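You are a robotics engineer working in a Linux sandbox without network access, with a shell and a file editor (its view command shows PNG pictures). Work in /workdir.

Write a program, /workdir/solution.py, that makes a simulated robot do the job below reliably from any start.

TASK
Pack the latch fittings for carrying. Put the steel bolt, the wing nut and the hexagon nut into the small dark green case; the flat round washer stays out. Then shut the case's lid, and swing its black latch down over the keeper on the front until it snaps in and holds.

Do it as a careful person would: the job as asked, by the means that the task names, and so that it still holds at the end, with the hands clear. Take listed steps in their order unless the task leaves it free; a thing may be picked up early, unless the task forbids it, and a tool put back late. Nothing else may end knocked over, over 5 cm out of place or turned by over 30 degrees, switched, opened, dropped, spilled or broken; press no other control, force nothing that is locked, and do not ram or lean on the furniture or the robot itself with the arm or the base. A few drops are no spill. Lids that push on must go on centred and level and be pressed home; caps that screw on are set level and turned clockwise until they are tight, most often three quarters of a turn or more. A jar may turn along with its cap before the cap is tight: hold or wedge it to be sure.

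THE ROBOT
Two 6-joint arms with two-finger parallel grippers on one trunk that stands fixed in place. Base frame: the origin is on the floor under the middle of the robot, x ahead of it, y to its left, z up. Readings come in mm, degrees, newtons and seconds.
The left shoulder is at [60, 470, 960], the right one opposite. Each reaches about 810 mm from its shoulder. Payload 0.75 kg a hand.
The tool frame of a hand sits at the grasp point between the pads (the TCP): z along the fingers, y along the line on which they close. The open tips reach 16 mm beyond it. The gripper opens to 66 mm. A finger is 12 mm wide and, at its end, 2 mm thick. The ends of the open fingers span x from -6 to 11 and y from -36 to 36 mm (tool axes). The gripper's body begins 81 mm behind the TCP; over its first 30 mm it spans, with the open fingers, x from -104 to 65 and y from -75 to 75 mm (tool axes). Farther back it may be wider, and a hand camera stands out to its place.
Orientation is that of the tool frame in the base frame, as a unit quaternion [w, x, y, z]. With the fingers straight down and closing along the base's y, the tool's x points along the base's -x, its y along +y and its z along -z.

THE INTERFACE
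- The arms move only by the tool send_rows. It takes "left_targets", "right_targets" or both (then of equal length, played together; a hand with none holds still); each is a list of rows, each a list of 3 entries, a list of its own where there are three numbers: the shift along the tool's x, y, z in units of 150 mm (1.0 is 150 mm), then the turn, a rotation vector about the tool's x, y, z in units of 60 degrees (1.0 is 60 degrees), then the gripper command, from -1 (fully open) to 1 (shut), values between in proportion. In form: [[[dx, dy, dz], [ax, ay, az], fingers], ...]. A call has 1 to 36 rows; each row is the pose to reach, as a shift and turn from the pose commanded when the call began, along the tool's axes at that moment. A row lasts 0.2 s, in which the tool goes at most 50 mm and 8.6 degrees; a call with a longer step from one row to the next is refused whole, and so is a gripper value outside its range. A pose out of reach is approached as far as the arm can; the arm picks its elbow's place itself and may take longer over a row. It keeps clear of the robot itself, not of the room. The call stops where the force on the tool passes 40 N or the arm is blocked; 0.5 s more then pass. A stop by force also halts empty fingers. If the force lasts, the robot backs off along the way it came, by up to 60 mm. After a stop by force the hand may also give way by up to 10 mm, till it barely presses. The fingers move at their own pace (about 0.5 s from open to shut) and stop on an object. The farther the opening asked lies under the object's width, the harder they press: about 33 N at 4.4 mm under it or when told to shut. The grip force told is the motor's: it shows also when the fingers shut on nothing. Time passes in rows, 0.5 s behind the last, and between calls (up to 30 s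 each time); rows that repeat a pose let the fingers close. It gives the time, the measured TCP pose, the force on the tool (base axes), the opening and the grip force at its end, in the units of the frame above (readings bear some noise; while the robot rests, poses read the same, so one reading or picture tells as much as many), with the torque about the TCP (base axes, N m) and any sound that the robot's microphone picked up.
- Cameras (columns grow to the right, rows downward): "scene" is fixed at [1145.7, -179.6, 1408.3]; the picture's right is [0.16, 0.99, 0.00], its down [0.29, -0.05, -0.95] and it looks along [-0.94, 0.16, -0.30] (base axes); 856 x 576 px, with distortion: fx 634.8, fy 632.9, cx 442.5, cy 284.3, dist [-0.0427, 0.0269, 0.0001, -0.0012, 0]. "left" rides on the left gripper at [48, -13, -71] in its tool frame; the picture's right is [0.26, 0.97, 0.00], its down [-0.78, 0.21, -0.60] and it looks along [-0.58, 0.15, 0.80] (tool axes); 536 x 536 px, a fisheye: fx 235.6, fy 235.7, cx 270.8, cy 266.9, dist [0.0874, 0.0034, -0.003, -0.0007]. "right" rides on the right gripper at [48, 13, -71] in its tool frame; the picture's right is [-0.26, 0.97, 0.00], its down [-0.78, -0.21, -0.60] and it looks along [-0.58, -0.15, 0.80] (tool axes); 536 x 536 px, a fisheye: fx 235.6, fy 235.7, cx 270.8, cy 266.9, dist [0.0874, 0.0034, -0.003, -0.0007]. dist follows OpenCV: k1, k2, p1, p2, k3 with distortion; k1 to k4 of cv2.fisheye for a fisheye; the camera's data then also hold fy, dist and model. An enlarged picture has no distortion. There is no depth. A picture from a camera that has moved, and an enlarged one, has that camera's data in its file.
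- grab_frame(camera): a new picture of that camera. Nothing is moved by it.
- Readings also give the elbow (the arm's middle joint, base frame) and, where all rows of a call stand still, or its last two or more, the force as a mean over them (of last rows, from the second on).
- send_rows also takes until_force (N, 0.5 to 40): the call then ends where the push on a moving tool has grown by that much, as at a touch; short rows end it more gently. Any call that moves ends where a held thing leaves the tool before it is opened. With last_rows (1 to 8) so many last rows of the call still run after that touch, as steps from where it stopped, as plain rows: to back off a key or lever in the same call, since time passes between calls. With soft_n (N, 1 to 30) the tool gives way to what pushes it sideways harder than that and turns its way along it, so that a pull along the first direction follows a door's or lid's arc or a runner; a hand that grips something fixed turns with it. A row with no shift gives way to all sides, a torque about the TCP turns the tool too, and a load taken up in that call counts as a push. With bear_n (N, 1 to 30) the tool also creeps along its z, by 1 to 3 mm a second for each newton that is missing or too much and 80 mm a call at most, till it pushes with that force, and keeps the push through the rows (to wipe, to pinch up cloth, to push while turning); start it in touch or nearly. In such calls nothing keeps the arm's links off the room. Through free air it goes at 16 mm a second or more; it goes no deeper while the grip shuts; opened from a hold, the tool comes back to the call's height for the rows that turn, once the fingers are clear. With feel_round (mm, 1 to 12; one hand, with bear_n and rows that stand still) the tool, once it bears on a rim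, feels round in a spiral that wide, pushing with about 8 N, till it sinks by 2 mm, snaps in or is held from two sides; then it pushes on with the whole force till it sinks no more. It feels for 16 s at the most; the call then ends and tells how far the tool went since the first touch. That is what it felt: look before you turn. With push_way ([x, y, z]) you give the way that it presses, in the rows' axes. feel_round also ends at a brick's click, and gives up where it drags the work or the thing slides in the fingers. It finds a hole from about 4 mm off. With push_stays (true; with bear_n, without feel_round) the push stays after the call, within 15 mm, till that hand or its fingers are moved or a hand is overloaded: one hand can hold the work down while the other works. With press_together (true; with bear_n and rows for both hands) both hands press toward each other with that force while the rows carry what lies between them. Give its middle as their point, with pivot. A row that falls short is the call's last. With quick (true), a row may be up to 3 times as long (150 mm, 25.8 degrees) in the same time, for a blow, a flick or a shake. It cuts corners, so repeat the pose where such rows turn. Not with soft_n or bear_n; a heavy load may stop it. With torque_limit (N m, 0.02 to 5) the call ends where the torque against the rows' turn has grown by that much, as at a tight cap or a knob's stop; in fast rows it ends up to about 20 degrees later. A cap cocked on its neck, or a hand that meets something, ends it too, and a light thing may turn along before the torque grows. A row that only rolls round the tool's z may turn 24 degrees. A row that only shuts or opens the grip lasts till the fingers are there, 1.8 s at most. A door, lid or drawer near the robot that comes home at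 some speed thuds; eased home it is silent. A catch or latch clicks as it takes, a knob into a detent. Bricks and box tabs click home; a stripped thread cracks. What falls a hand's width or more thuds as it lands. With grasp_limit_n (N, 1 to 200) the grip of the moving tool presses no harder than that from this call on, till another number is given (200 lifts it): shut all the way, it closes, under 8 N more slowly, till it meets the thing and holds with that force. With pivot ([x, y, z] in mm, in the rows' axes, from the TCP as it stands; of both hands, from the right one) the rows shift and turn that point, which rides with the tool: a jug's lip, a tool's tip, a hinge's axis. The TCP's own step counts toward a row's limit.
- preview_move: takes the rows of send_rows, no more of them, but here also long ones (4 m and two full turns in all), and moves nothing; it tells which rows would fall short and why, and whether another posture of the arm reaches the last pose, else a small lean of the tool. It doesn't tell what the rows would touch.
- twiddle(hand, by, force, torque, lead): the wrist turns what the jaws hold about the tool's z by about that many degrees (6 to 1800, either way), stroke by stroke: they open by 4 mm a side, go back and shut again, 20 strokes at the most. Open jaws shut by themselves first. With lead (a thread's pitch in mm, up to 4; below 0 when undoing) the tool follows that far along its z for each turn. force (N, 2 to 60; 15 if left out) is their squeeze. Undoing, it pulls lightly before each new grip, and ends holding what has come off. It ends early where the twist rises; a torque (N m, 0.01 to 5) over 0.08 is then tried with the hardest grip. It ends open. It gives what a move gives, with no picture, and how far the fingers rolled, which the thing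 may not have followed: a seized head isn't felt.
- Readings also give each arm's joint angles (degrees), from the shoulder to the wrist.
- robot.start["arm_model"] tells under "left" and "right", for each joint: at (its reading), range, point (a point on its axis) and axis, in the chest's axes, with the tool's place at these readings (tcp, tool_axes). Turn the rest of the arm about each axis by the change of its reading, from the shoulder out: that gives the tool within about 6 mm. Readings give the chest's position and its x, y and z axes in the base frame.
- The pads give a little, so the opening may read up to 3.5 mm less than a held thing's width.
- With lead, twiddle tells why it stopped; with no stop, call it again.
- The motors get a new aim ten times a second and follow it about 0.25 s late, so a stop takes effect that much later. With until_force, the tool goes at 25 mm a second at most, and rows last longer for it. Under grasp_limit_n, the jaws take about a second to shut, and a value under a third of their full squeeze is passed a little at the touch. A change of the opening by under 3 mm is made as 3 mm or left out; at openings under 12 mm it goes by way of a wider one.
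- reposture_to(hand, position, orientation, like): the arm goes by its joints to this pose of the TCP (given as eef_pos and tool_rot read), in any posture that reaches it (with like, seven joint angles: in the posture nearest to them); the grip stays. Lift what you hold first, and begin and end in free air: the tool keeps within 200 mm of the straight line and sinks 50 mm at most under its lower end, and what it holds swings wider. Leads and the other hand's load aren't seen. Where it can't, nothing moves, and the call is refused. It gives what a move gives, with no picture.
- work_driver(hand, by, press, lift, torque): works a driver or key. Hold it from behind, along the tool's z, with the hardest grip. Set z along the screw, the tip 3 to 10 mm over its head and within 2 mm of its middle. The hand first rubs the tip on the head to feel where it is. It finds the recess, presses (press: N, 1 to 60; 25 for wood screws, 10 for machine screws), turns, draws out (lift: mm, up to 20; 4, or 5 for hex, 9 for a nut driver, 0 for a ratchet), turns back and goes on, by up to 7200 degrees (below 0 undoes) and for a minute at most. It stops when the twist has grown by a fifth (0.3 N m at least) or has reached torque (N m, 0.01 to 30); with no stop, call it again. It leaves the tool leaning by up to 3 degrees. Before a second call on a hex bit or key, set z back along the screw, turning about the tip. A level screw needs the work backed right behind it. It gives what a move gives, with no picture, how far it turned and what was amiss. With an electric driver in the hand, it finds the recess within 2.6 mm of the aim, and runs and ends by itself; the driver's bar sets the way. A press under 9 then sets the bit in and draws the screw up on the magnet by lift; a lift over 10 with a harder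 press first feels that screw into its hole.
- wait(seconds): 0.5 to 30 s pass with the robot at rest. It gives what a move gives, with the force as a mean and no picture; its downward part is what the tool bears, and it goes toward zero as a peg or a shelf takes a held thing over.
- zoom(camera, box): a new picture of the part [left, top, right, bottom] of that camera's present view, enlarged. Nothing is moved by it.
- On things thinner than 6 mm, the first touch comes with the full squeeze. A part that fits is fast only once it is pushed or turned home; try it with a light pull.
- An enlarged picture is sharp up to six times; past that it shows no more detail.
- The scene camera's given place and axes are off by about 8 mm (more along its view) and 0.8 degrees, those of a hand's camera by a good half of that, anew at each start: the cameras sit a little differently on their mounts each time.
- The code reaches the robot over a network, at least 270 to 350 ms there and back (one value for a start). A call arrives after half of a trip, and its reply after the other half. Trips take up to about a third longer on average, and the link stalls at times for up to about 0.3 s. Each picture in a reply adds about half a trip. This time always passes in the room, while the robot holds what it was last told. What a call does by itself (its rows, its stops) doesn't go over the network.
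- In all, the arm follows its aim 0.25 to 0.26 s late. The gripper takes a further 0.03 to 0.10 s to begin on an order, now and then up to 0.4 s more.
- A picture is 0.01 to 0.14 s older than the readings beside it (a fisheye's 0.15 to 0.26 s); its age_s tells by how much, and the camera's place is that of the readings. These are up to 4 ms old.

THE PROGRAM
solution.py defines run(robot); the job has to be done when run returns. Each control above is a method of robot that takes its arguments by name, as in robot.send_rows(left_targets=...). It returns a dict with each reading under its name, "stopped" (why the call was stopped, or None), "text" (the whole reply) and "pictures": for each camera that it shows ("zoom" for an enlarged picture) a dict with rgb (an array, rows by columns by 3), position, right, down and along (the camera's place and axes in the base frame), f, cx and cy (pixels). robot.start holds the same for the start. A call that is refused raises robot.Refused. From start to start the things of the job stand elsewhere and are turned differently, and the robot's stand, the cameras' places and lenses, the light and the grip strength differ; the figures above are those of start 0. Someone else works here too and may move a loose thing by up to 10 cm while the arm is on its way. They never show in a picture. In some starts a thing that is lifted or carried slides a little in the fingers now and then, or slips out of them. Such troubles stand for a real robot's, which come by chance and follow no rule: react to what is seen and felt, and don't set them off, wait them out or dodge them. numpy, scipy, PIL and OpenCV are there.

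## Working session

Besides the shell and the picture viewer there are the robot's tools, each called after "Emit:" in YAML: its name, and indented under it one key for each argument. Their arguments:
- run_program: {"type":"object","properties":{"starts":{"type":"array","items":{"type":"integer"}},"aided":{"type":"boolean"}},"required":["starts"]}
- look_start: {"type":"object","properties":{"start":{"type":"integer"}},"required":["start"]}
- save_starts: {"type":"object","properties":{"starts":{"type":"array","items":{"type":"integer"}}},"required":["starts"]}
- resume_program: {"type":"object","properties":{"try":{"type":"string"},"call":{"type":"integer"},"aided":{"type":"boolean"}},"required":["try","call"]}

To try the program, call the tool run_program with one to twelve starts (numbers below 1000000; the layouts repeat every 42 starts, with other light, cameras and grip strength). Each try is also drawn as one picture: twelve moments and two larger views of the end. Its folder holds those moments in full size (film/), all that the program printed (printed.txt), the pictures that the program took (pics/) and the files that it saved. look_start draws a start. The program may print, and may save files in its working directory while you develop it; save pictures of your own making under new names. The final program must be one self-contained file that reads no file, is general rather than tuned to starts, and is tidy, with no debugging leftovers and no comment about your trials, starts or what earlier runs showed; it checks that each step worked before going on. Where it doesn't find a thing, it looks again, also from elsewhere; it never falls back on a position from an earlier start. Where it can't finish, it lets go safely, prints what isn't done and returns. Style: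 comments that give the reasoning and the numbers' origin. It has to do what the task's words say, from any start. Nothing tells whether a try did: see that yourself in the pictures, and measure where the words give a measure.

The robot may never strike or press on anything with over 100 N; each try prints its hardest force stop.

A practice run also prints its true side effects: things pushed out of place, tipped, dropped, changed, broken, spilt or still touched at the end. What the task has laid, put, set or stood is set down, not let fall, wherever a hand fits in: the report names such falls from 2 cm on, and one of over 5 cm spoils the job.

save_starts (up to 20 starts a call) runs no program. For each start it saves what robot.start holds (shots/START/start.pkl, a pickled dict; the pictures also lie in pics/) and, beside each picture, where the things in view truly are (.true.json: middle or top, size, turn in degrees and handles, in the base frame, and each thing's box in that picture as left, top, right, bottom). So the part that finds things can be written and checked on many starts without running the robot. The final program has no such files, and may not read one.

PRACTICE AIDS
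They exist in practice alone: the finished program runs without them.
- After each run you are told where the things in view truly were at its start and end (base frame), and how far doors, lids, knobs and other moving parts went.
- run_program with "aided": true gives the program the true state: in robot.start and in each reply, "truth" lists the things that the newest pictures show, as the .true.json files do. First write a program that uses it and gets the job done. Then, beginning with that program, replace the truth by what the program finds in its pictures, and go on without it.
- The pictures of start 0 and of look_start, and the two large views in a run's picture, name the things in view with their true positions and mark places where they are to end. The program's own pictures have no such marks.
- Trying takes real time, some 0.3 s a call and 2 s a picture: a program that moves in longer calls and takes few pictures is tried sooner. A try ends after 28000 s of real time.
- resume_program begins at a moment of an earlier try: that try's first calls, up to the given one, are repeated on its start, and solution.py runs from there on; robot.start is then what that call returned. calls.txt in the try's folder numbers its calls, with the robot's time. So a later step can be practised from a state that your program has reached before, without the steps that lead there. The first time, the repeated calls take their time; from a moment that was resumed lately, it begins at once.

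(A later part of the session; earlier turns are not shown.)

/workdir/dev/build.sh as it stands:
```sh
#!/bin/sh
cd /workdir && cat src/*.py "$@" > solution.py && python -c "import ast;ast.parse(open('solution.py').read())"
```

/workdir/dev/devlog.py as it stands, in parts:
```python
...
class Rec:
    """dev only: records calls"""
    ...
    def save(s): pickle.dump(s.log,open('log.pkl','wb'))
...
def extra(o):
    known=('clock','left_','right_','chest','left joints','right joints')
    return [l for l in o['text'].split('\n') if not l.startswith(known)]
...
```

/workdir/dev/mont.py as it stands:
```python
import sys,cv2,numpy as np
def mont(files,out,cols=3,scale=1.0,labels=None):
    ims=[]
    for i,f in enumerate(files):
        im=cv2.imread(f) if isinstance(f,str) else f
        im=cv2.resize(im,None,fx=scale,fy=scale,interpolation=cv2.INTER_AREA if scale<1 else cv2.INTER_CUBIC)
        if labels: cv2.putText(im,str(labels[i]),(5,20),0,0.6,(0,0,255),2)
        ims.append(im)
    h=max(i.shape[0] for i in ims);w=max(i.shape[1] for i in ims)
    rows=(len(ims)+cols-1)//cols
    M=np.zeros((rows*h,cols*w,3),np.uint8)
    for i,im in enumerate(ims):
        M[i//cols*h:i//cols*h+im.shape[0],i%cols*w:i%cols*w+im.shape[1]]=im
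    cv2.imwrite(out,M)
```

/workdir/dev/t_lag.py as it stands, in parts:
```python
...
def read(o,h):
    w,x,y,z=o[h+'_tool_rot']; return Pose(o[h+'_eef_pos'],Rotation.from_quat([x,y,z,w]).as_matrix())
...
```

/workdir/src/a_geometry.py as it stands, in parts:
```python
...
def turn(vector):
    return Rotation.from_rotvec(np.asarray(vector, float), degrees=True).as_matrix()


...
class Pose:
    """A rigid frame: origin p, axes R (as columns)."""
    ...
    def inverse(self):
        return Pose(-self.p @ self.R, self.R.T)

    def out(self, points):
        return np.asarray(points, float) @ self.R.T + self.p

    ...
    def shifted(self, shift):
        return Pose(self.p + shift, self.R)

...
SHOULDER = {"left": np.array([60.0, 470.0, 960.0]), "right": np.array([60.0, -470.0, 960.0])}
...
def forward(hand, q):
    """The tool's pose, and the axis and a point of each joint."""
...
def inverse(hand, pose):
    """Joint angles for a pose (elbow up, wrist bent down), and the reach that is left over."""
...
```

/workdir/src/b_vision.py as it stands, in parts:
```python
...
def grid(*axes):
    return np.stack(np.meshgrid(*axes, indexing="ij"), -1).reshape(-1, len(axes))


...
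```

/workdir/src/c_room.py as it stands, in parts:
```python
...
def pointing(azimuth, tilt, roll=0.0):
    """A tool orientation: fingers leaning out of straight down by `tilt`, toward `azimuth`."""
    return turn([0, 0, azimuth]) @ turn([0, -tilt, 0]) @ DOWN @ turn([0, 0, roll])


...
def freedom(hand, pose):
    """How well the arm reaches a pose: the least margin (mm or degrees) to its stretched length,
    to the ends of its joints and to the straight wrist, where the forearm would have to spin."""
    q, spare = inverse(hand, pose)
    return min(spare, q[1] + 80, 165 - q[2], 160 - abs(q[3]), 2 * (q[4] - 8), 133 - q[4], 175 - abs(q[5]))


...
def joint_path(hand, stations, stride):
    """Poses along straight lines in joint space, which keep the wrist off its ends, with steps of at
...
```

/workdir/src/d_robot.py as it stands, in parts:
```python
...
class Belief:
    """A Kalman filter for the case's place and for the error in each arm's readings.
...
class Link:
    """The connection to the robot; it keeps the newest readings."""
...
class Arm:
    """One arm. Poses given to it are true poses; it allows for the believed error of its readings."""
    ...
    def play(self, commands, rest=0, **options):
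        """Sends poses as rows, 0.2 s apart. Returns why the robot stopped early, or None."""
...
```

```bash
cd /workdir && for r in 012_start23 012_start13; do grep -v "^mount" runs/$r/printed.txt | head -26 | cut -c1-230 | sed 's/case \[/[/; s/ None//'; echo; done; python - <<'EOF'
import sys,glob; sys.path.insert(0,'dev')
from mont import mont
fs=[]
for r in ('012_start23','012_start13'):
    p=sorted(glob.glob(f'runs/{r}/pics/*.png'))
    fs+=[x for x in p if 'zoom' in x][:3]
mont(fs,'dev/m0.png',3,0.7)
EOF
```

```text
see right 350 415 [  1.5  -0.4   0.7  -0.5  -1.2   0.6 -30.7  49.8  -4.6] [450.   0.   0.]
see left 390 419 [-3.4 -0.5 18.1 -2.3 -2.1 -2.2 -7.3 -0.1  1.6] [419.3  49.8  -4.6]
see left 219 288 [ 10.6  -0.8 -24.9   1.5   1.    2.3   6.7  -6.7  -0.5] [412.   49.7  -3. ]
shut [-92.2  -6.2  96.9] lead [ -1.7   1.3 -16.7] F [ 5. -1. 17.] [408.0, 47.0, 958.0] yaw -94.0 tilt 0 lid 3.0 latch 80.0 []
out [-91.7  78.3  71. ] lead [-2.8  2.1 10.3] F [12. -8. -4.] [455.0, 63.0, 958.0] yaw -96.0 tilt 0 lid -0.0 latch 78.3 ['heard: thud']
backstop 10 93
see left 65 213 [-7.5  8.6  5.6 -1.3  0.4 -1.5  1.2 -0.8 -0.5] [418.7  42.9  -3.5]
see left 18 96 [ 0.2  8.9 15.6 -0.1 -0.2 -0.  -1.1  2.  -0.1] [418.7  42.9  -3.5]
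stop [92.2 20.3 36.6] lead [-2.3  1.5 24.7] F [ 25. -14.  -0.] [426.0, 52.0, 958.0] yaw -88.0 tilt 0 lid -0.0 latch 78.2 []
push 30 50
see right 169 220 [-14.6   5.7  -4.3   1.1  -1.1  -2.3   2.1   1.6  -0.8] [418.7  42.9  -3.5]
above [-98.8   1.3 108.8] lead [ 1.3 -1.5 -1.5] F [0. 3. 5.] [426.0, 52.0, 958.0] yaw -88.0 tilt 0 lid -0.0 latch 78.2 []
65 [-97.5  -1.7  81.9] lead [ 2.6 -0.   0.1] F [-0.  4.  6.] [426.0, 52.0, 958.0] yaw -88.0 tilt 0 lid -0.0 latch 63.1 []
50 [-93.4   0.7  73.7] lead [ 2.1 -0.7  0.2] F [1. 4. 6.] [426.0, 52.0, 958.0] yaw -88.0 tilt 0 lid -0.0 latch 47.8 []
35 [-89.5  -0.2  66.9] lead [ 2.8 -0.4 -1.5] F [-1.  4.  7.] [426.0, 52.0, 958.0] yaw -88.0 tilt 0 lid -0.0 latch 34.3 []
20 [-82.5  -1.5  54.5] lead [1.7 1.  3.1] F [ -4. -10.   1.] [426.0, 52.0, 958.0] yaw -88.0 tilt 0 lid -0.0 latch 5.8 []
10 [-80.9  -0.9  54.7] lead [3.1 1.7 4.2] F [ -6. -13.  -0.] [427.0, 52.0, 958.0] yaw -88.0 tilt 0 lid -0.0 latch 5.7 []
5 [-78.1   1.1  53.8] lead [3.9 0.6 4.7] F [ -6. -13.   2.] [429.0, 52.0, 958.0] yaw -88.0 tilt 0 lid -0.0 latch 5.6 []
push [-76.1   1.   53.8] lead [4.9 0.6 4.7] F [ -8. -15.   0.] [431.0, 52.0, 958.0] yaw -86.0 tilt 0 lid -0.0 latch 5.6 []
     stop [94.8 23.8 36.8] [ 25. -12.   0.]
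push [-75.    1.5  52.2] lead [ 6.7 -0.   6.2] F [-10. -18.  -2.] [433.0, 52.0, 958.0] yaw -85.0 tilt 0 lid -0.0 latch 5.5 []
     stop [95.8 24.5 37. ] [ 26. -11.  -1.]
push [-73.4   1.5  52.4] lead [ 8.1 -0.1  6. ] F [-11. -17.  -2.] [435.0, 51.0, 958.0] yaw -84.0 tilt 0 lid -0.0 latch 5.4 []
     stop [96.  25.4 37.1] [ 26. -11.  -1.]
push [-71.9   2.6  52.6] lead [ 9.5 -1.3  5.8] F [-11. -18.  -1.] [437.0, 50.0, 958.0] yaw -82.0 tilt 0 lid -0.0 latch 5.3 []
     stop [97.1 26.2 37.2] [26. -9. -1.]

see left 364 394 [   0.8    2.2    1.4    1.1   -0.9   -0.6   19.6 -212.4   -3.2] [450.   0.   0.]
see right 273 353 [-4.5 -0.9  6.3 -1.4 -0.1  2.   7.   4.9  0.5] [ 469.6 -212.4   -3.2]
see right 229 380 [  6.7  -0.2 -13.8  -0.9   1.5  -0.5   5.5   1.4   0.3] [ 476.6 -207.5   -2.6]
shut [-91.4   7.  101. ] lead [ -2.7  -1.9 -21.3] F [ 5. -3. 22.] [478.0, -210.0, 958.0] yaw -92.0 tilt 0 lid 3.7 latch 79.6 []
out [-95.1 -80.5  74. ] lead [-1.6 -0.4  3.7] F [ 9.  2. -4.] [529.0, -236.0, 958.0] yaw -92.0 tilt 0 lid -0.0 latch 74.5 ['heard: thud']
backstop 10 93
see right 39 221 [-4.5  3.2  7.9  1.  -1.2  0.2 -1.   0.3 -0.2] [ 482.1 -206.1   -2.3]
see right 17 95 [ -3.7 -11.4   7.1   0.6   0.9   1.4  -1.   -1.    0.2] [ 482.1 -206.1   -2.3]
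stop [ 92.4 -18.5  35.7] lead [-2.4  0.2 20.1] F [28.  3. -1.] [493.0, -215.0, 958.0] yaw -97.0 tilt 0 lid -0.0 latch 74.5 []
push 55 65
see left 99 246 [-19.6  -4.1   1.1  -0.2   0.5   0.1   0.1  -0.8   1.2] [ 482.1 -206.1   -2.3]
above [-99.4  -1.3 118. ] lead [ -6.3 -25.9   4.8] F [ 2. -8.  5.] [493.0, -215.0, 958.0] yaw -97.0 tilt 0 lid -0.0 latch 74.3 []
65 [-97.1   0.8  86.1] lead [ -6.1 -26.7   3.6] F [-3.  8.  2.] [493.0, -215.0, 958.0] yaw -97.0 tilt 0 lid -0.0 latch 74.3 []
50 [-94.6   0.7  81.2] lead [ -6.6 -27.5  -2.2] F [ 0. -4.  7.] [493.0, -215.0, 958.0] yaw -97.0 tilt 0 lid -0.0 latch 74.3 []
35 [-90.9   1.3  66.3] lead [ -6.5 -28.7  -1.9] F [-1. -2.  6.] [493.0, -215.0, 958.0] yaw -97.0 tilt 0 lid -0.0 latch 74.3 []
20 [-91.    0.9  57.5] lead [ -5.6 -29.5   1.9] F [-6. 14.  3.] [493.0, -215.0, 958.0] yaw -97.0 tilt 0 lid -0.0 latch 74.3 []
10 [-90.   -0.7  60.2] lead [ -8.2 -28.8  -0.1] F [ 2. -5.  6.] [493.0, -215.0, 958.0] yaw -97.0 tilt 0 lid -0.0 latch 74.3 []
5 [-93.9  -0.1  50.9] lead [-10.  -28.5   4.8] F [ 2. -9.  4.] [493.0, -215.0, 958.0] yaw -97.0 tilt 0 lid -0.0 latch 74.2 []
push [-93.8   0.3  50. ] lead [ -7.2 -29.    5.7] F [-6. 16.  1.] [493.0, -215.0, 958.0] yaw -97.0 tilt 0 lid -0.0 latch 74.2 []
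     stop [ 92.4 -18.5  35.8] [26.  3. -1.]
push [-91.7   0.3  51.1] lead [ -6.3 -29.1   4.6] F [-9. 25.  1.] [493.0, -215.0, 958.0] yaw -97.0 tilt 0 lid -0.0 latch 74.2 []
     stop [ 92.4 -18.5  35.8] [25.  4. -2.]
push [-88.9   0.3  52.1] lead [ -6.2 -29.1   3.5] F [-8. 26. -0.] [493.0, -215.0, 958.0] yaw -97.0 tilt 0 lid -0.0 latch 74.2 []
     stop [ 92.4 -18.5  35.8] [26.  4. -1.]
push [-87.    0.9  52.3] lead [ -5.1 -29.7   3.3] F [-10.  26.  -1.] [493.0, -215.0, 958.0] yaw -97.0 tilt 0 lid -0.0 latch 74.2 []
     stop [ 92.4 -18.5  35.8] [26.  4. -2.]
```

View /workdir/dev/m0.png

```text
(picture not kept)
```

```bash
cd /workdir && cat > dev/lag2.py <<'EOF'
import sys,pickle,glob; sys.path.insert(0,'/workdir')
exec(''.join(open(f).read() for f in ('src/a_geometry.py','src/b_vision.py','src/c_room.py')))
np.set_printoptions(linewidth=200,suppress=True,precision=2)
def rd(o,h):
    w,x,y,z=o[h+'_tool_rot']; return Pose(o[h+'_eef_pos'],Rotation.from_quat([x,y,z,w]).as_matrix())
def calls(path):
    L=pickle.load(open(path,'rb')); cmd={h:rd(L[0][2],h) for h in ('left','right')}; prev={h:L[0][2] for h in cmd}; out=[]
    for i,(n,kw,o) in enumerate(L):
        if n!='send_rows': continue
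        for h in cmd:
            rows=kw.get(h+'_targets')
            if rows is None: continue
            traj=[cmd[h]]+[cmd[h]@Pose(np.array(r[0])*150,turn(np.array(r[1])*60)) for r in rows]
            cmd[h]=traj[-1]
            out.append(dict(i=i,hand=h,q=np.array([inverse(h,p)[0] for p in traj]),spare=inverse(h,traj[-1])[1],before=inverse(h,rd(prev[h],h))[0],after=inverse(h,rd(o,h))[0],ja=o[h+'_joint angles'],F=o[h+'_ft_force'],odd=len(kw)>1 or o['stopped'] or 'reach' in o['text'],lead=traj[-1].p-rd(o,h).p))
            prev[h]=o
    return out
if __name__=='__main__':
    for c in calls(sys.argv[1]):
        if c['hand']==sys.argv[2]: print('%3d'%c['i'],'q',c['after'].round(),'moved',(c['after']-c['before']).round(1),'lag',c['q'][-1]-c['after'],c['lead'].round(),'!' if c['odd'] else '')
EOF
python dev/lag2.py runs/012_start23/log.pkl left; python dev/lag2.py runs/011_start19/log.pkl right | head -34
```

```text
  6 q [-49. -12. 105.   1.  77.  -0.] moved [-48.7   7.7  14.4   0.5 -32.4  -0.4] lag [-0.14  0.22 -0.3  -0.52 -0.2   0.26] [-0. -3.  1.] 
  8 q [-45. -34. 119.   1.  51.  -1.] moved [  4.1 -22.1  13.3   0.4 -25.9  -0.4] lag [ 0.68 -0.93  0.13 -0.9   0.12  0.68] [-1.  3.  4.] 
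 10 q [-27.   1. 101. -75.  46. -75.] moved [ 17.2  34.8 -18.1 -75.5  -4.4 -74.7] lag [ 0.34  0.04 -0.22 -1.02  0.24 -0.  ] [2. 1. 4.] 
 11 q [-23.   9.  97. -92.  45. -93.] moved [  3.9   8.1  -4.  -17.6  -1.  -17.5] lag [ 0.4   0.27 -0.51 -0.99  0.24 -0.02] [4. 2. 4.] 
 13 q [-26.  14.  87. -90.  46. -98.] moved [-2.   4.7 -9.9  1.6  0.3 -5.2] lag [-0.02  0.26 -0.49 -0.73  0.19  0.13] [ 1. -1.  3.] 
 14 q [-26.  14.  87. -90.  45. -98.] moved [-0.3 -0.   0.1  0.1 -0.1  0.1] lag [-0.06  0.24 -0.53 -0.59  0.33  0.22] [ 0. -2.  3.] 
 15 q [ -30.   22.   75.  -87.   42. -103.] moved [ -4.5   8.6 -11.9   3.5  -3.9  -4.9] lag [-0.16  0.13 -0.44 -0.77 -0.06  0.14] [-0. -2.  4.] 
 16 q [ -30.   23.   75.  -87.   42. -103.] moved [-0.   0.1 -0.2  0.2  0.  -0.1] lag [-0.12  0.03 -0.25 -0.93 -0.08  0.26] [-0. -1.  4.] 
 17 q [-37.  10. 114. -96.  58.  26.] moved [ -6.4 -12.3  39.2  -9.4  16.9 128.8] lag [-0.17 -0.03  0.83 -0.29 -0.16  0.  ] [-3.  1. -4.] 
 18 q [-38.   9. 116. -98.  56.  34.] moved [-0.9 -0.9  1.6 -1.6 -2.4  8.4] lag [-0.06  1.31  0.99 -0.05 -0.24 -0.29] [ -2.   1. -17.] 
 19 q [-38.   9. 116. -98.  56.  35.] moved [-0.3 -0.6  0.1 -0.8  0.   0.9] lag [ 0.23  1.88  0.92  0.77 -0.25 -1.17] [ -0.   3. -23.] 
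 20 q [-25.   6. 123. -87.  65.  29.] moved [12.6 -3.3  7.9 11.5  9.  -6.6] lag [ 0.18 -1.75  0.43 -0.08  0.33 -0.61] [-3.  2. 10.] 
 21 q [-16.  43.  45. -53.  92.  83.] moved [  9.   37.3 -78.8  33.9  27.1  54. ] lag [-0.16 -0.28  0.24 -0.15 -0.21  0.6 ] [-1. -2.  2.] 
 23 q [-26.  48.  46. -52.  81.  84.] moved [ -9.1   5.3   1.7   0.7 -11.6   1.3] lag [-0.35 -0.5   1.   -1.2  -0.63  0.59] [-4. -5.  3.] 
 25 q [-26.  47.  53. -54.  78.  86.] moved [-0.6 -1.1  6.6 -1.9 -2.5  1.9] lag [-0.4  -2.94  1.29 -1.   -0.56  0.79] [-5. -4. 25.] 
 26 q [-26.  45.  53. -54.  78.  86.] moved [-0.3 -2.3  0.4 -0.1 -0.3  0.4] lag [-0.15 -2.93  0.8  -0.64 -0.06  0.41] [-4. -1. 27.] 
 27 q [-26.  45.  53. -54.  78.  86.] moved [-0.  -0.  -0.4  0.1  0.5 -0.1] lag [ 0.11 -3.16  1.2  -0.48 -0.16  0.34] [-3.  2. 26.] 
 28 q [-26.  44.  54. -54.  78.  86.] moved [ 0.3 -0.6  0.8  0.  -0.2  0.2] lag [ 0.09 -2.82  0.78 -0.32 -0.09  0.07] [-2.  1. 25.] 
 63 q [-17.  45.  40. -53.  93.  81.] moved [  9.2   1.  -13.4   1.5  14.9  -5.1] lag [ 0.36 -0.64  0.75 -0.53  0.1   0.57] [-1.  3.  4.] 
  6 q [ 41. -11. 104.  -1.  77.   1.] moved [ 41.4   8.6  13.   -0.4 -32.    0.7] lag [-0.15  0.45  0.11  0.56 -0.45 -0.51] [ 1.  2. -3.] 
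  8 q [ 37. -32. 117.  -1.  51.   1.] moved [ -4.6 -21.   13.4  -0.2 -26.1   0. ] lag [-0.62 -1.03  0.37  0.8  -0.6  -0.53] [-1. -2.  4.] 
 10 q [10.  1. 99. 76. 62. 70.] moved [-26.9  32.5 -18.6  76.6  11.2  69.2] lag [-0.04  0.32  0.47  1.08 -0.28  0.04] [ 2.  0. -2.] 
 11 q [ 12.   3. 101.  90.  52.  88.] moved [  2.2   2.    2.3  14.2 -10.1  18.1] lag [ 0.09  0.23  0.36  0.72 -0.05  0.09] [ 0.  1. -3.] 
 13 q [21. 11. 91. 87. 44. 94.] moved [  8.8   8.5 -10.5  -3.   -7.2   6.5] lag [-0.04  0.4  -0.81  0.15  0.37  0.45] [2. 1. 3.] 
 15 q [23. 15. 86. 87. 44. 96.] moved [ 1.6  3.3 -4.3 -0.4 -0.7  1.5] lag [ 0.15  0.15 -0.5   0.58 -0.32  0.21] [1. 1. 4.] 
 16 q [ 28.  23.  75.  84.  38. 101.] moved [  5.    8.1 -11.4  -2.9  -5.6   5.5] lag [ 0.05  0.08 -0.14  1.23 -0.07 -0.95] [0. 1. 3.] 
 19 q [ 28.  23.  75.  84.  38. 101.] moved [-0.   0.1 -0.   0.  -0.  -0. ] lag [ 0.05  0.03 -0.11  1.19 -0.07 -0.91] [0. 1. 3.] 
 20 q [28. 21. 82. 95. 42. 80.] moved [  0.2  -1.4   6.8  11.2   3.4 -21. ] lag [ 0.06 -1.89  0.32  0.53  0.74  0.04] [-8. -2. 19.] 
 21 q [ 28.  17.  88. 100.  47.  66.] moved [  0.3  -4.    6.    5.1   5.8 -14.8] lag [ 0.05 -2.14  0.12  0.39  0.66  0.32] [-9. -2. 22.] 
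 22 q [ 28.  15.  92. 102.  53.  53.] moved [  0.2  -2.1   4.4   2.3   5.3 -12.7] lag [ 0.08 -2.15  0.47  0.85  0.45 -0.52] [-8. -3. 20.] 
 23 q [ 29.  13.  98. 103.  59.  34.] moved [  0.6  -2.2   6.4   0.7   6.2 -18.9] lag [ 0.02 -1.89  0.29  0.44  0.84 -0.32] [-8. -3. 17.] 
 26 q [ 29.  12. 103. 100.  64.  18.] moved [  0.7  -1.1   4.7  -3.4   4.6 -16.4] lag [ 0.1  -1.86  0.34  0.48  0.32 -0.52] [-6. -2. 15.] 
 27 q [ 31.  11. 108.  96.  63.   1.] moved [  1.2  -1.1   4.7  -3.9  -0.1 -16.9] lag [ 0.11 -1.68  0.23  0.53  0.28 -0.38] [-4. -1. 14.] 
 28 q [ 32.  11. 112.  93.  60. -16.] moved [  1.5  -0.2   4.1  -3.1  -3.  -16.5] lag [ 0.2  -1.83  0.33  0.35  0.02 -0.35] [-4. -1. 13.] 
 29 q [ 34.  10. 115.  92.  56. -27.] moved [  1.5  -0.3   3.   -1.1  -4.7 -11.5] lag [ 0.13 -1.7   0.28  0.6   0.24 -0.47] [-3. -0. 14.] 
 30 q [ 34.  10. 116.  92.  54. -33.] moved [ 0.7  0.   1.3  0.4 -2.2 -6.2] lag [ 0.05 -1.42  0.26  0.81  0.1  -0.56] [-1. -0. 12.] 
 33 q [ 34.  10. 117.  94.  53. -39.] moved [ 0.2 -0.   1.3  2.4 -0.9 -5.9] lag [ 0.09 -0.55  0.12  0.64  0.2  -0.13] [-1.  1.  5.] 
 34 q [ 34.  10. 117.  94.  53. -39.] moved [ 0.  0.  0.  0.  0. -0.] lag [ 0.09 -0.56  0.12  0.62  0.2  -0.11] [-1.  1.  5.] 
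 35 q [ 22.   3. 122.  84.  63. -31.] moved [-12.4  -7.1   4.7 -10.8  10.6   8.9] lag [-0.25 -1.56  0.49  0.77  0.4  -0.47] [-2. -2. 10.] 
 36 q [  2.   2. 119.  78.  86.  -9.] moved [-19.7  -1.2  -3.5  -5.4  23.   21.4] lag [-0.24 -0.53 -0.64  0.1   0.47  0.13] [ 1. -1.  7.] 
 46 q [ 66.  -4. 102. -37.  41.  45.] moved [  63.6   -6.5  -16.1 -115.6  -45.7   54.4] lag [-0.28  0.14 -0.54  0.81 -0.34 -0.47] [1. 2. 2.] 
 48 q [ 64.  -1. 108. -42.  31.  52.] moved [-2.   3.8  5.2 -5.1 -9.3  7. ] lag [-0.3   0.15  0.17  0.72 -0.57 -0.23] [ 1.  0. -2.] 
 49 q [ 64.  -0. 108. -43.  31.  53.] moved [ 0.   0.1  0.8 -0.6 -0.4  0.8] lag [-0.35  0.07  0.06  1.11 -0.37 -0.57] [ 1. -0. -2.] 
 52 q [ 64.   1. 110. -45.  29.  55.] moved [-0.3  1.1  1.2 -1.6 -1.6  2.2] lag [-0.51  0.02  0.35  0.61 -0.85 -0.26] [ 1. -1. -2.] 
 53 q [ 64.   1. 111. -48.  28.  58.] moved [-0.1  0.5  1.3 -2.8 -1.5  3.1] lag [-0.58  0.09  0.44  0.81 -1.11 -0.63] [ 1. -1. -3.] 
 54 q [ 63.   2. 112. -50.  26.  60.] moved [-0.6  0.9  1.1 -2.  -2.2  1.8] lag [-0.44  0.15  0.13  1.27 -0.53 -0.99] [ 1. -1. -3.] 
 55 q [ 63.   3. 112. -50.  25.  60.] moved [-0.5  1.1  0.  -0.3 -0.5  0.2] lag [-0.43  0.12  0.18  0.67 -0.82 -0.38] [ 1. -0. -2.] 
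 56 q [ 62.   4. 112. -51.  24.  62.] moved [-0.6  0.7  0.1 -1.4 -1.4  1.4] lag [-0.44  0.13  0.11  0.84 -0.54 -0.8 ] [ 1. -1. -2.] 
 57 q [ 61.   4. 112. -51.  23.  61.] moved [-0.5  0.7 -0.  -0.1 -0.6 -0.5] lag [-0.6   0.19 -0.14  0.81 -0.51 -0.77] [ 3. -1. -1.] 
 58 q [ 61.   5. 112. -51.  23.  61.] moved [-0.   0.2 -0.   0.1 -0.3 -0.5] lag [-1.08  0.35 -0.52  0.62 -0.53 -0.41] [ 8. -2.  1.] 
 59 q [ 60.   5. 112. -51.  22.  61.] moved [-1.   0.6 -0.4  0.2 -0.5 -0.1] lag [-0.9   0.27 -0.69  0.37 -0.45 -0.19] [ 7. -1.  3.] 
 60 q [ 60.   6. 111. -51.  22.  61.] moved [-0.2  0.3 -0.4 -0.3 -0.1  0.1] lag [-0.93  0.21 -0.7   0.57 -0.56 -0.41] [ 7. -0.  3.] 
 63 q [ 60.   6. 111. -51.  22.  60.] moved [-0.2  0.1 -0.3  0.3  0.1 -0.6] lag [-0.97  0.29 -0.62  0.66 -0.76 -0.4 ] [ 7. -0.  2.] 
```

```bash
cd /workdir && python dev/lag2.py runs/012_start13/log.pkl left | head -14; cat > dev/lag3.py <<'EOF'
exec(open('dev/lag2.py').read().split("if __name__")[0])
import matplotlib; matplotlib.use('Agg'); import matplotlib.pyplot as plt
D=[]
for k,p in enumerate(sorted(glob.glob('runs/*/log.pkl'))):
    try: C=calls(p)
    except Exception as e: print(p,e); continue
    bad=set()
    for c in C:
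        if c['odd']: bad.add(c['hand'])
        if c['hand'] in bad: continue
        q=c['q']; 
        for j in range(6):
            d=np.diff(q[:,j]); nz=np.nonzero(np.abs(d)>1e-4)[0]
            if not len(nz): continue
            s=np.sign(d[nz[-1]]); run=0
            for x in d[:nz[-1]+1][::-1]:
                if x*s<-1e-4: break
                run+=abs(x)
            if run>(4.5 if j==1 else 2.5):
                T,ax,pt=forward(c['hand'],c['after']); sh=SHOULDER[c['hand']]
                D.append((k*2+(c['hand']=='left'),j,s,q[-1,j]-c['after'][j],np.hypot(*(pt[4]-sh)[:2])*np.sign(1),np.hypot(*(T.p-sh)[:2]),np.hypot(*(pt[2]-sh)[:2])*np.sign(c['after'][1]+11.3),*c['after']))
D=np.array(D); np.save('dev/lag.npy',D); print(len(D))
f,A=plt.subplots(2,3,figsize=(16,9))
for j in range(6):
    a=A.flat[j]
    for s,m in ((1,'^'),(-1,'v')):
        E=D[(D[:,1]==j)&(D[:,2]==s)]; x=E[:,4] if j<2 else (E[:,4]-E[:,6] if j==2 else E[:,5]-E[:,4])
        a.scatter(x,E[:,3],c=E[:,0],marker=m,cmap='tab20',vmin=0,vmax=D[:,0].max())
    a.set_title(f'q{j+1}'); a.grid()
plt.tight_layout(); plt.savefig('dev/m0.png',dpi=85)
EOF
python dev/lag3.py
```

```text
  1 q [-60.  48.  15.   1. 107.  -2.] moved [-60.   67.8 -75.8   0.8  -1.4  -2.4] lag [-0.79  2.66 -3.67 -0.9  -0.1   2.48] [  1. -25.   0.] !
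  3 q [-59.  11.  76.   3.  51.  -4.] moved [  1.6 -37.9  60.7   2.2 -56.   -1.1] lag [-0.    2.38 -4.99 -3.1  -0.3   3.54] [  2. -20.  15.] 
  5 q [  5. -24.  94.  -0. 111.   2.] moved [ 63.9 -34.9  17.9  -3.6  59.4   5.1] lag [-5.36  5.12 -2.58 -0.2  -2.56 -2.57] [ 32. -20.  -8.] 
 27 q [-68.  38.  47.  21.  34. -24.] moved [-73.2  62.1 -46.3  21.4 -77.1 -26. ] lag [ -0.71   7.48 -13.67  -5.89   3.35   6.52] [ -7. -29.   6.] 
 29 q [-68.  45.  45.  19.  27. -22.] moved [ 0.1  7.2 -2.8 -2.1 -7.2  2.2] lag [ -0.53   8.53 -16.11  -7.61   5.08   8.04] [ -6. -27.   5.] 
 30 q [-68.  45.  45.  19.  26. -23.] moved [ 0.2  0.   0.1  0.  -0.2 -0.3] lag [ -0.58   7.87 -14.95  -7.34   4.88   7.85] [ -6. -26.   5.] 
 32 q [-67.  45.  50.  23.  21. -27.] moved [ 0.3  0.2  5.6  3.8 -5.4 -4. ] lag [ -0.67   6.72 -12.6   -8.45   3.72   8.95] [ -6. -27.   4.] 
 33 q [-67.  46.  51.  25.  20. -29.] moved [ 0.1  0.4  0.5  2.1 -1.  -2.5] lag [ -0.69   7.11 -12.57  -9.6    3.66  10.41] [ -7. -27.  -2.] 
 34 q [-67.  47.  51.  26.  19. -30.] moved [ 0.3  1.1  0.5  0.9 -1.  -0.8] lag [ -0.63   7.42 -13.3  -11.39   3.91  12.32] [ -6. -29.  -2.] 
 35 q [-67.  47.  51.  25.  19. -29.] moved [ 0.1  0.7  0.  -0.8 -0.1  1.1] lag [ -0.54   7.41 -13.64 -11.47   3.56  12.18] [ -6. -29.   2.] 
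 36 q [-67.  47.  52.  27.  17. -31.] moved [ 0.1 -0.   0.3  1.7 -1.4 -2. ] lag [ -0.76   7.   -12.76 -12.03   3.57  12.8 ] [ -8. -29.  -0.] 
 37 q [-67.  47.  53.  28.  17. -32.] moved [-0.3  0.1  1.1  1.2 -0.2 -1. ] lag [ -0.92   6.14 -11.86 -11.61   3.21  12.06] [-10. -29.   5.] 
 40 q [-67.  47.  53.  27.  17. -31.] moved [ 0.1 -0.   0.1 -1.1 -0.1  1.1] lag [ -0.77   6.65 -12.92 -11.5    3.71  12.08] [ -7. -29.   6.] 
 41 q [-67.  47.  53.  26.  17. -30.] moved [ 0.2  0.1 -0.3 -1.1 -0.1  1.3] lag [ -0.74   7.02 -13.54 -11.41   4.18  11.88] [ -6. -29.   5.] Traceback (most recent call last):
  File "/workdir/dev/lag3.py", line 2, in <module>
    import matplotlib; matplotlib.use('Agg'); import matplotlib.pyplot as plt
    ^^^^^^^^^^^^^^^^^
ModuleNotFoundError: No module named 'matplotlib'
```

View /workdir/dev/m0.png

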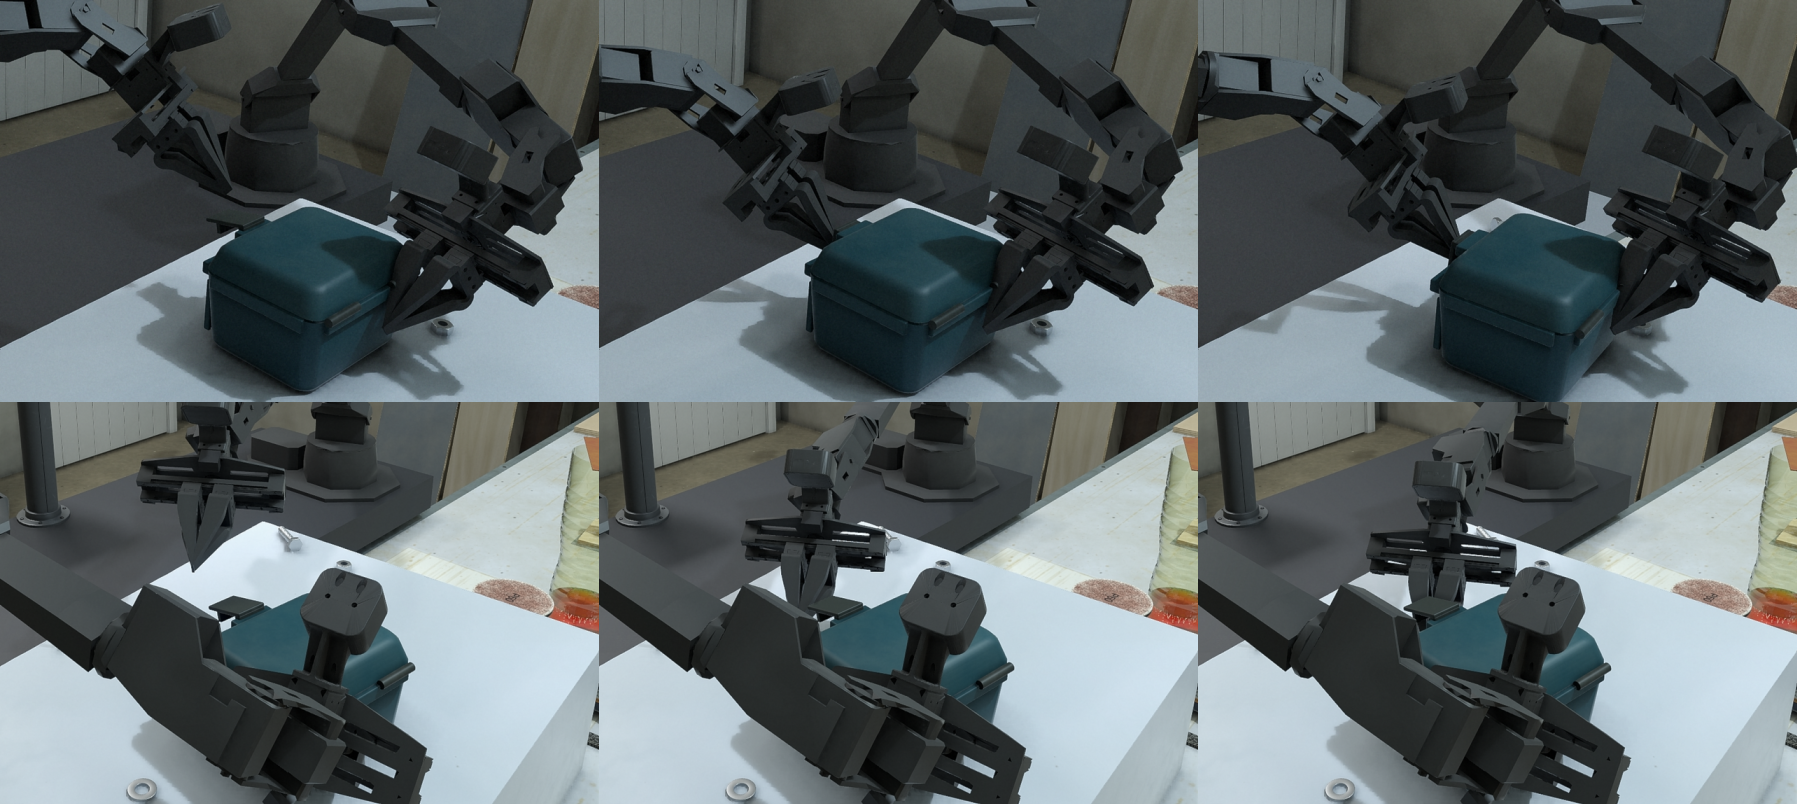

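```bash
cd /workdir && sed -i '/matplotlib/d; /^f,A=plt/,$d' dev/lag3.py && cat >> dev/lag3.py <<'EOF'
for j in range(6):
    for s in (1,-1):
        E=D[(D[:,1]==j)&(D[:,2]==s)]; E=E[np.abs(E[:,3]-np.median(E[:,3]))<2.5]
        x=E[:,4] if j<2 else (E[:,4]-E[:,6] if j==2 else E[:,5]-E[:,4])
        X=np.c_[np.ones(len(x)),x/100]; w=np.linalg.lstsq(X,E[:,3],rcond=None)[0]
        print('q',j+1,s,len(E),'mean %.2f sd %.2f'%(E[:,3].mean(),E[:,3].std()),'fit',w,'res %.2f'%(E[:,3]-X@w).std())
E=D[(D[:,1]==1)&(D[:,2]==-1)]
for e in E[np.lexsort((E[:,4],E[:,0]))]: print(int(e[0]),e[3].round(2),e[4:7].round(),end=' | ')
EOF
python dev/lag3.py
```

```text
385
q 1 1 31 mean 0.12 sd 0.28 fit [ 0.4  -0.07] res 0.27
q 1 -1 28 mean -0.23 sd 0.22 fit [-0.5   0.07] res 0.20
q 2 1 35 mean 0.05 sd 0.33 fit [ 1.22 -0.29] res 0.21
q 2 -1 18 mean -1.33 sd 0.71 fit [-0.17 -0.38] res 0.53
q 3 1 50 mean 0.46 sd 0.31 fit [ 0.83 -0.13] res 0.31
q 3 -1 33 mean -0.31 sd 0.54 fit [-2.89  0.88] res 0.53
q 4 1 15 mean 0.33 sd 0.54 fit [ 0.36 -0.02] res 0.54
q 4 -1 24 mean 0.06 sd 0.59 fit [-0.04  0.1 ] res 0.59
q 5 1 24 mean 0.18 sd 0.41 fit [0.07 0.13] res 0.40
q 5 -1 50 mean -0.30 sd 0.30 fit [-0.29 -0.02] res 0.30
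q 6 1 39 mean 0.15 sd 0.41 fit [ 0.37 -0.24] res 0.40
q 6 -1 38 mean -0.33 sd 0.38 fit [-0.53  0.22] res 0.36
9 -0.96 [ 183.  321. -116.] | 10 -0.9 [ 192.  330. -107.] | 10 -2.22 [482. 570. 199.] | 13 -1.18 [ 184.  322. -115.] | 13 -1.96 [478. 561. 195.] | 14 -1.03 [ 192.  331. -107.] | 14 -1.56 [322. 423.  77.] | 14 -1.95 [339. 480.  78.] | 15 -1.65 [303. 440.   3.] | 15 -1.95 [523. 660. 224.] | 16 -1.17 [258. 396. -42.] | 17 -1.23 [ 184.  322. -115.] | 18 -0.24 [ 161.  301. -137.] | 18 0.49 [333. 423.  92.] | 18 -2.57 [540. 565. 246.] | 20 -1.11 [258. 396. -42.] | 21 -0.93 [ 183.  322. -116.] | 21 -1.75 [322. 422.  89.] | 
```

```bash
cd /workdir && cat > dev/exp7.py <<'EOF'
def run(robot):
    robot=Rec(robot); link=Link(robot); B=Belief(); out=[]
    for h,sg in (('left',1),('right',-1)):
        A=Arm(link,B,h)
        for r,z,az,tilt,roll in ((300,1130,0,0,0),(420,1130,20,0,60),(520,1110,0,10,-50),(600,1120,-30,30,0),(690,1130,0,55,0),(520,1130,-60,60,80)):
            p=SHOULDER[h]+[0,0,z-960]+turn([0,0,-sg*55])@[r,0,0]
            p[0]=min(p[0],p[0]); b=-sg*90*1.0
            p=SHOULDER[h]+[0,0,z-960+60]+turn([0,0,sg*5])@[r,0,0]
            G=Pose(p,pointing(sg*(5+az),tilt,sg*roll))
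            if freedom(h,G)<8: G=G.shifted([-50,0,0])
            q=inverse(h,G)[0]
            for s in (1,-1):
                d=s*np.array([3,4.5,4.5,4,4,4.])
                A.play(joint_path(h,[A.command,forward(h,q-d)[0]],42)+joint_path(h,[forward(h,q-d)[0],G],15),rest=1)
                out.append((h,s,q,q-inverse(h,A.reading)[0],extra(link.readings)))
        A.play(joint_path(h,[A.command,A.home],42))
    pickle.dump(out,open('lags.pkl','wb'))
EOF
dev/build.sh dev/devlog.py dev/exp7.py
```

```text
(no output)
```

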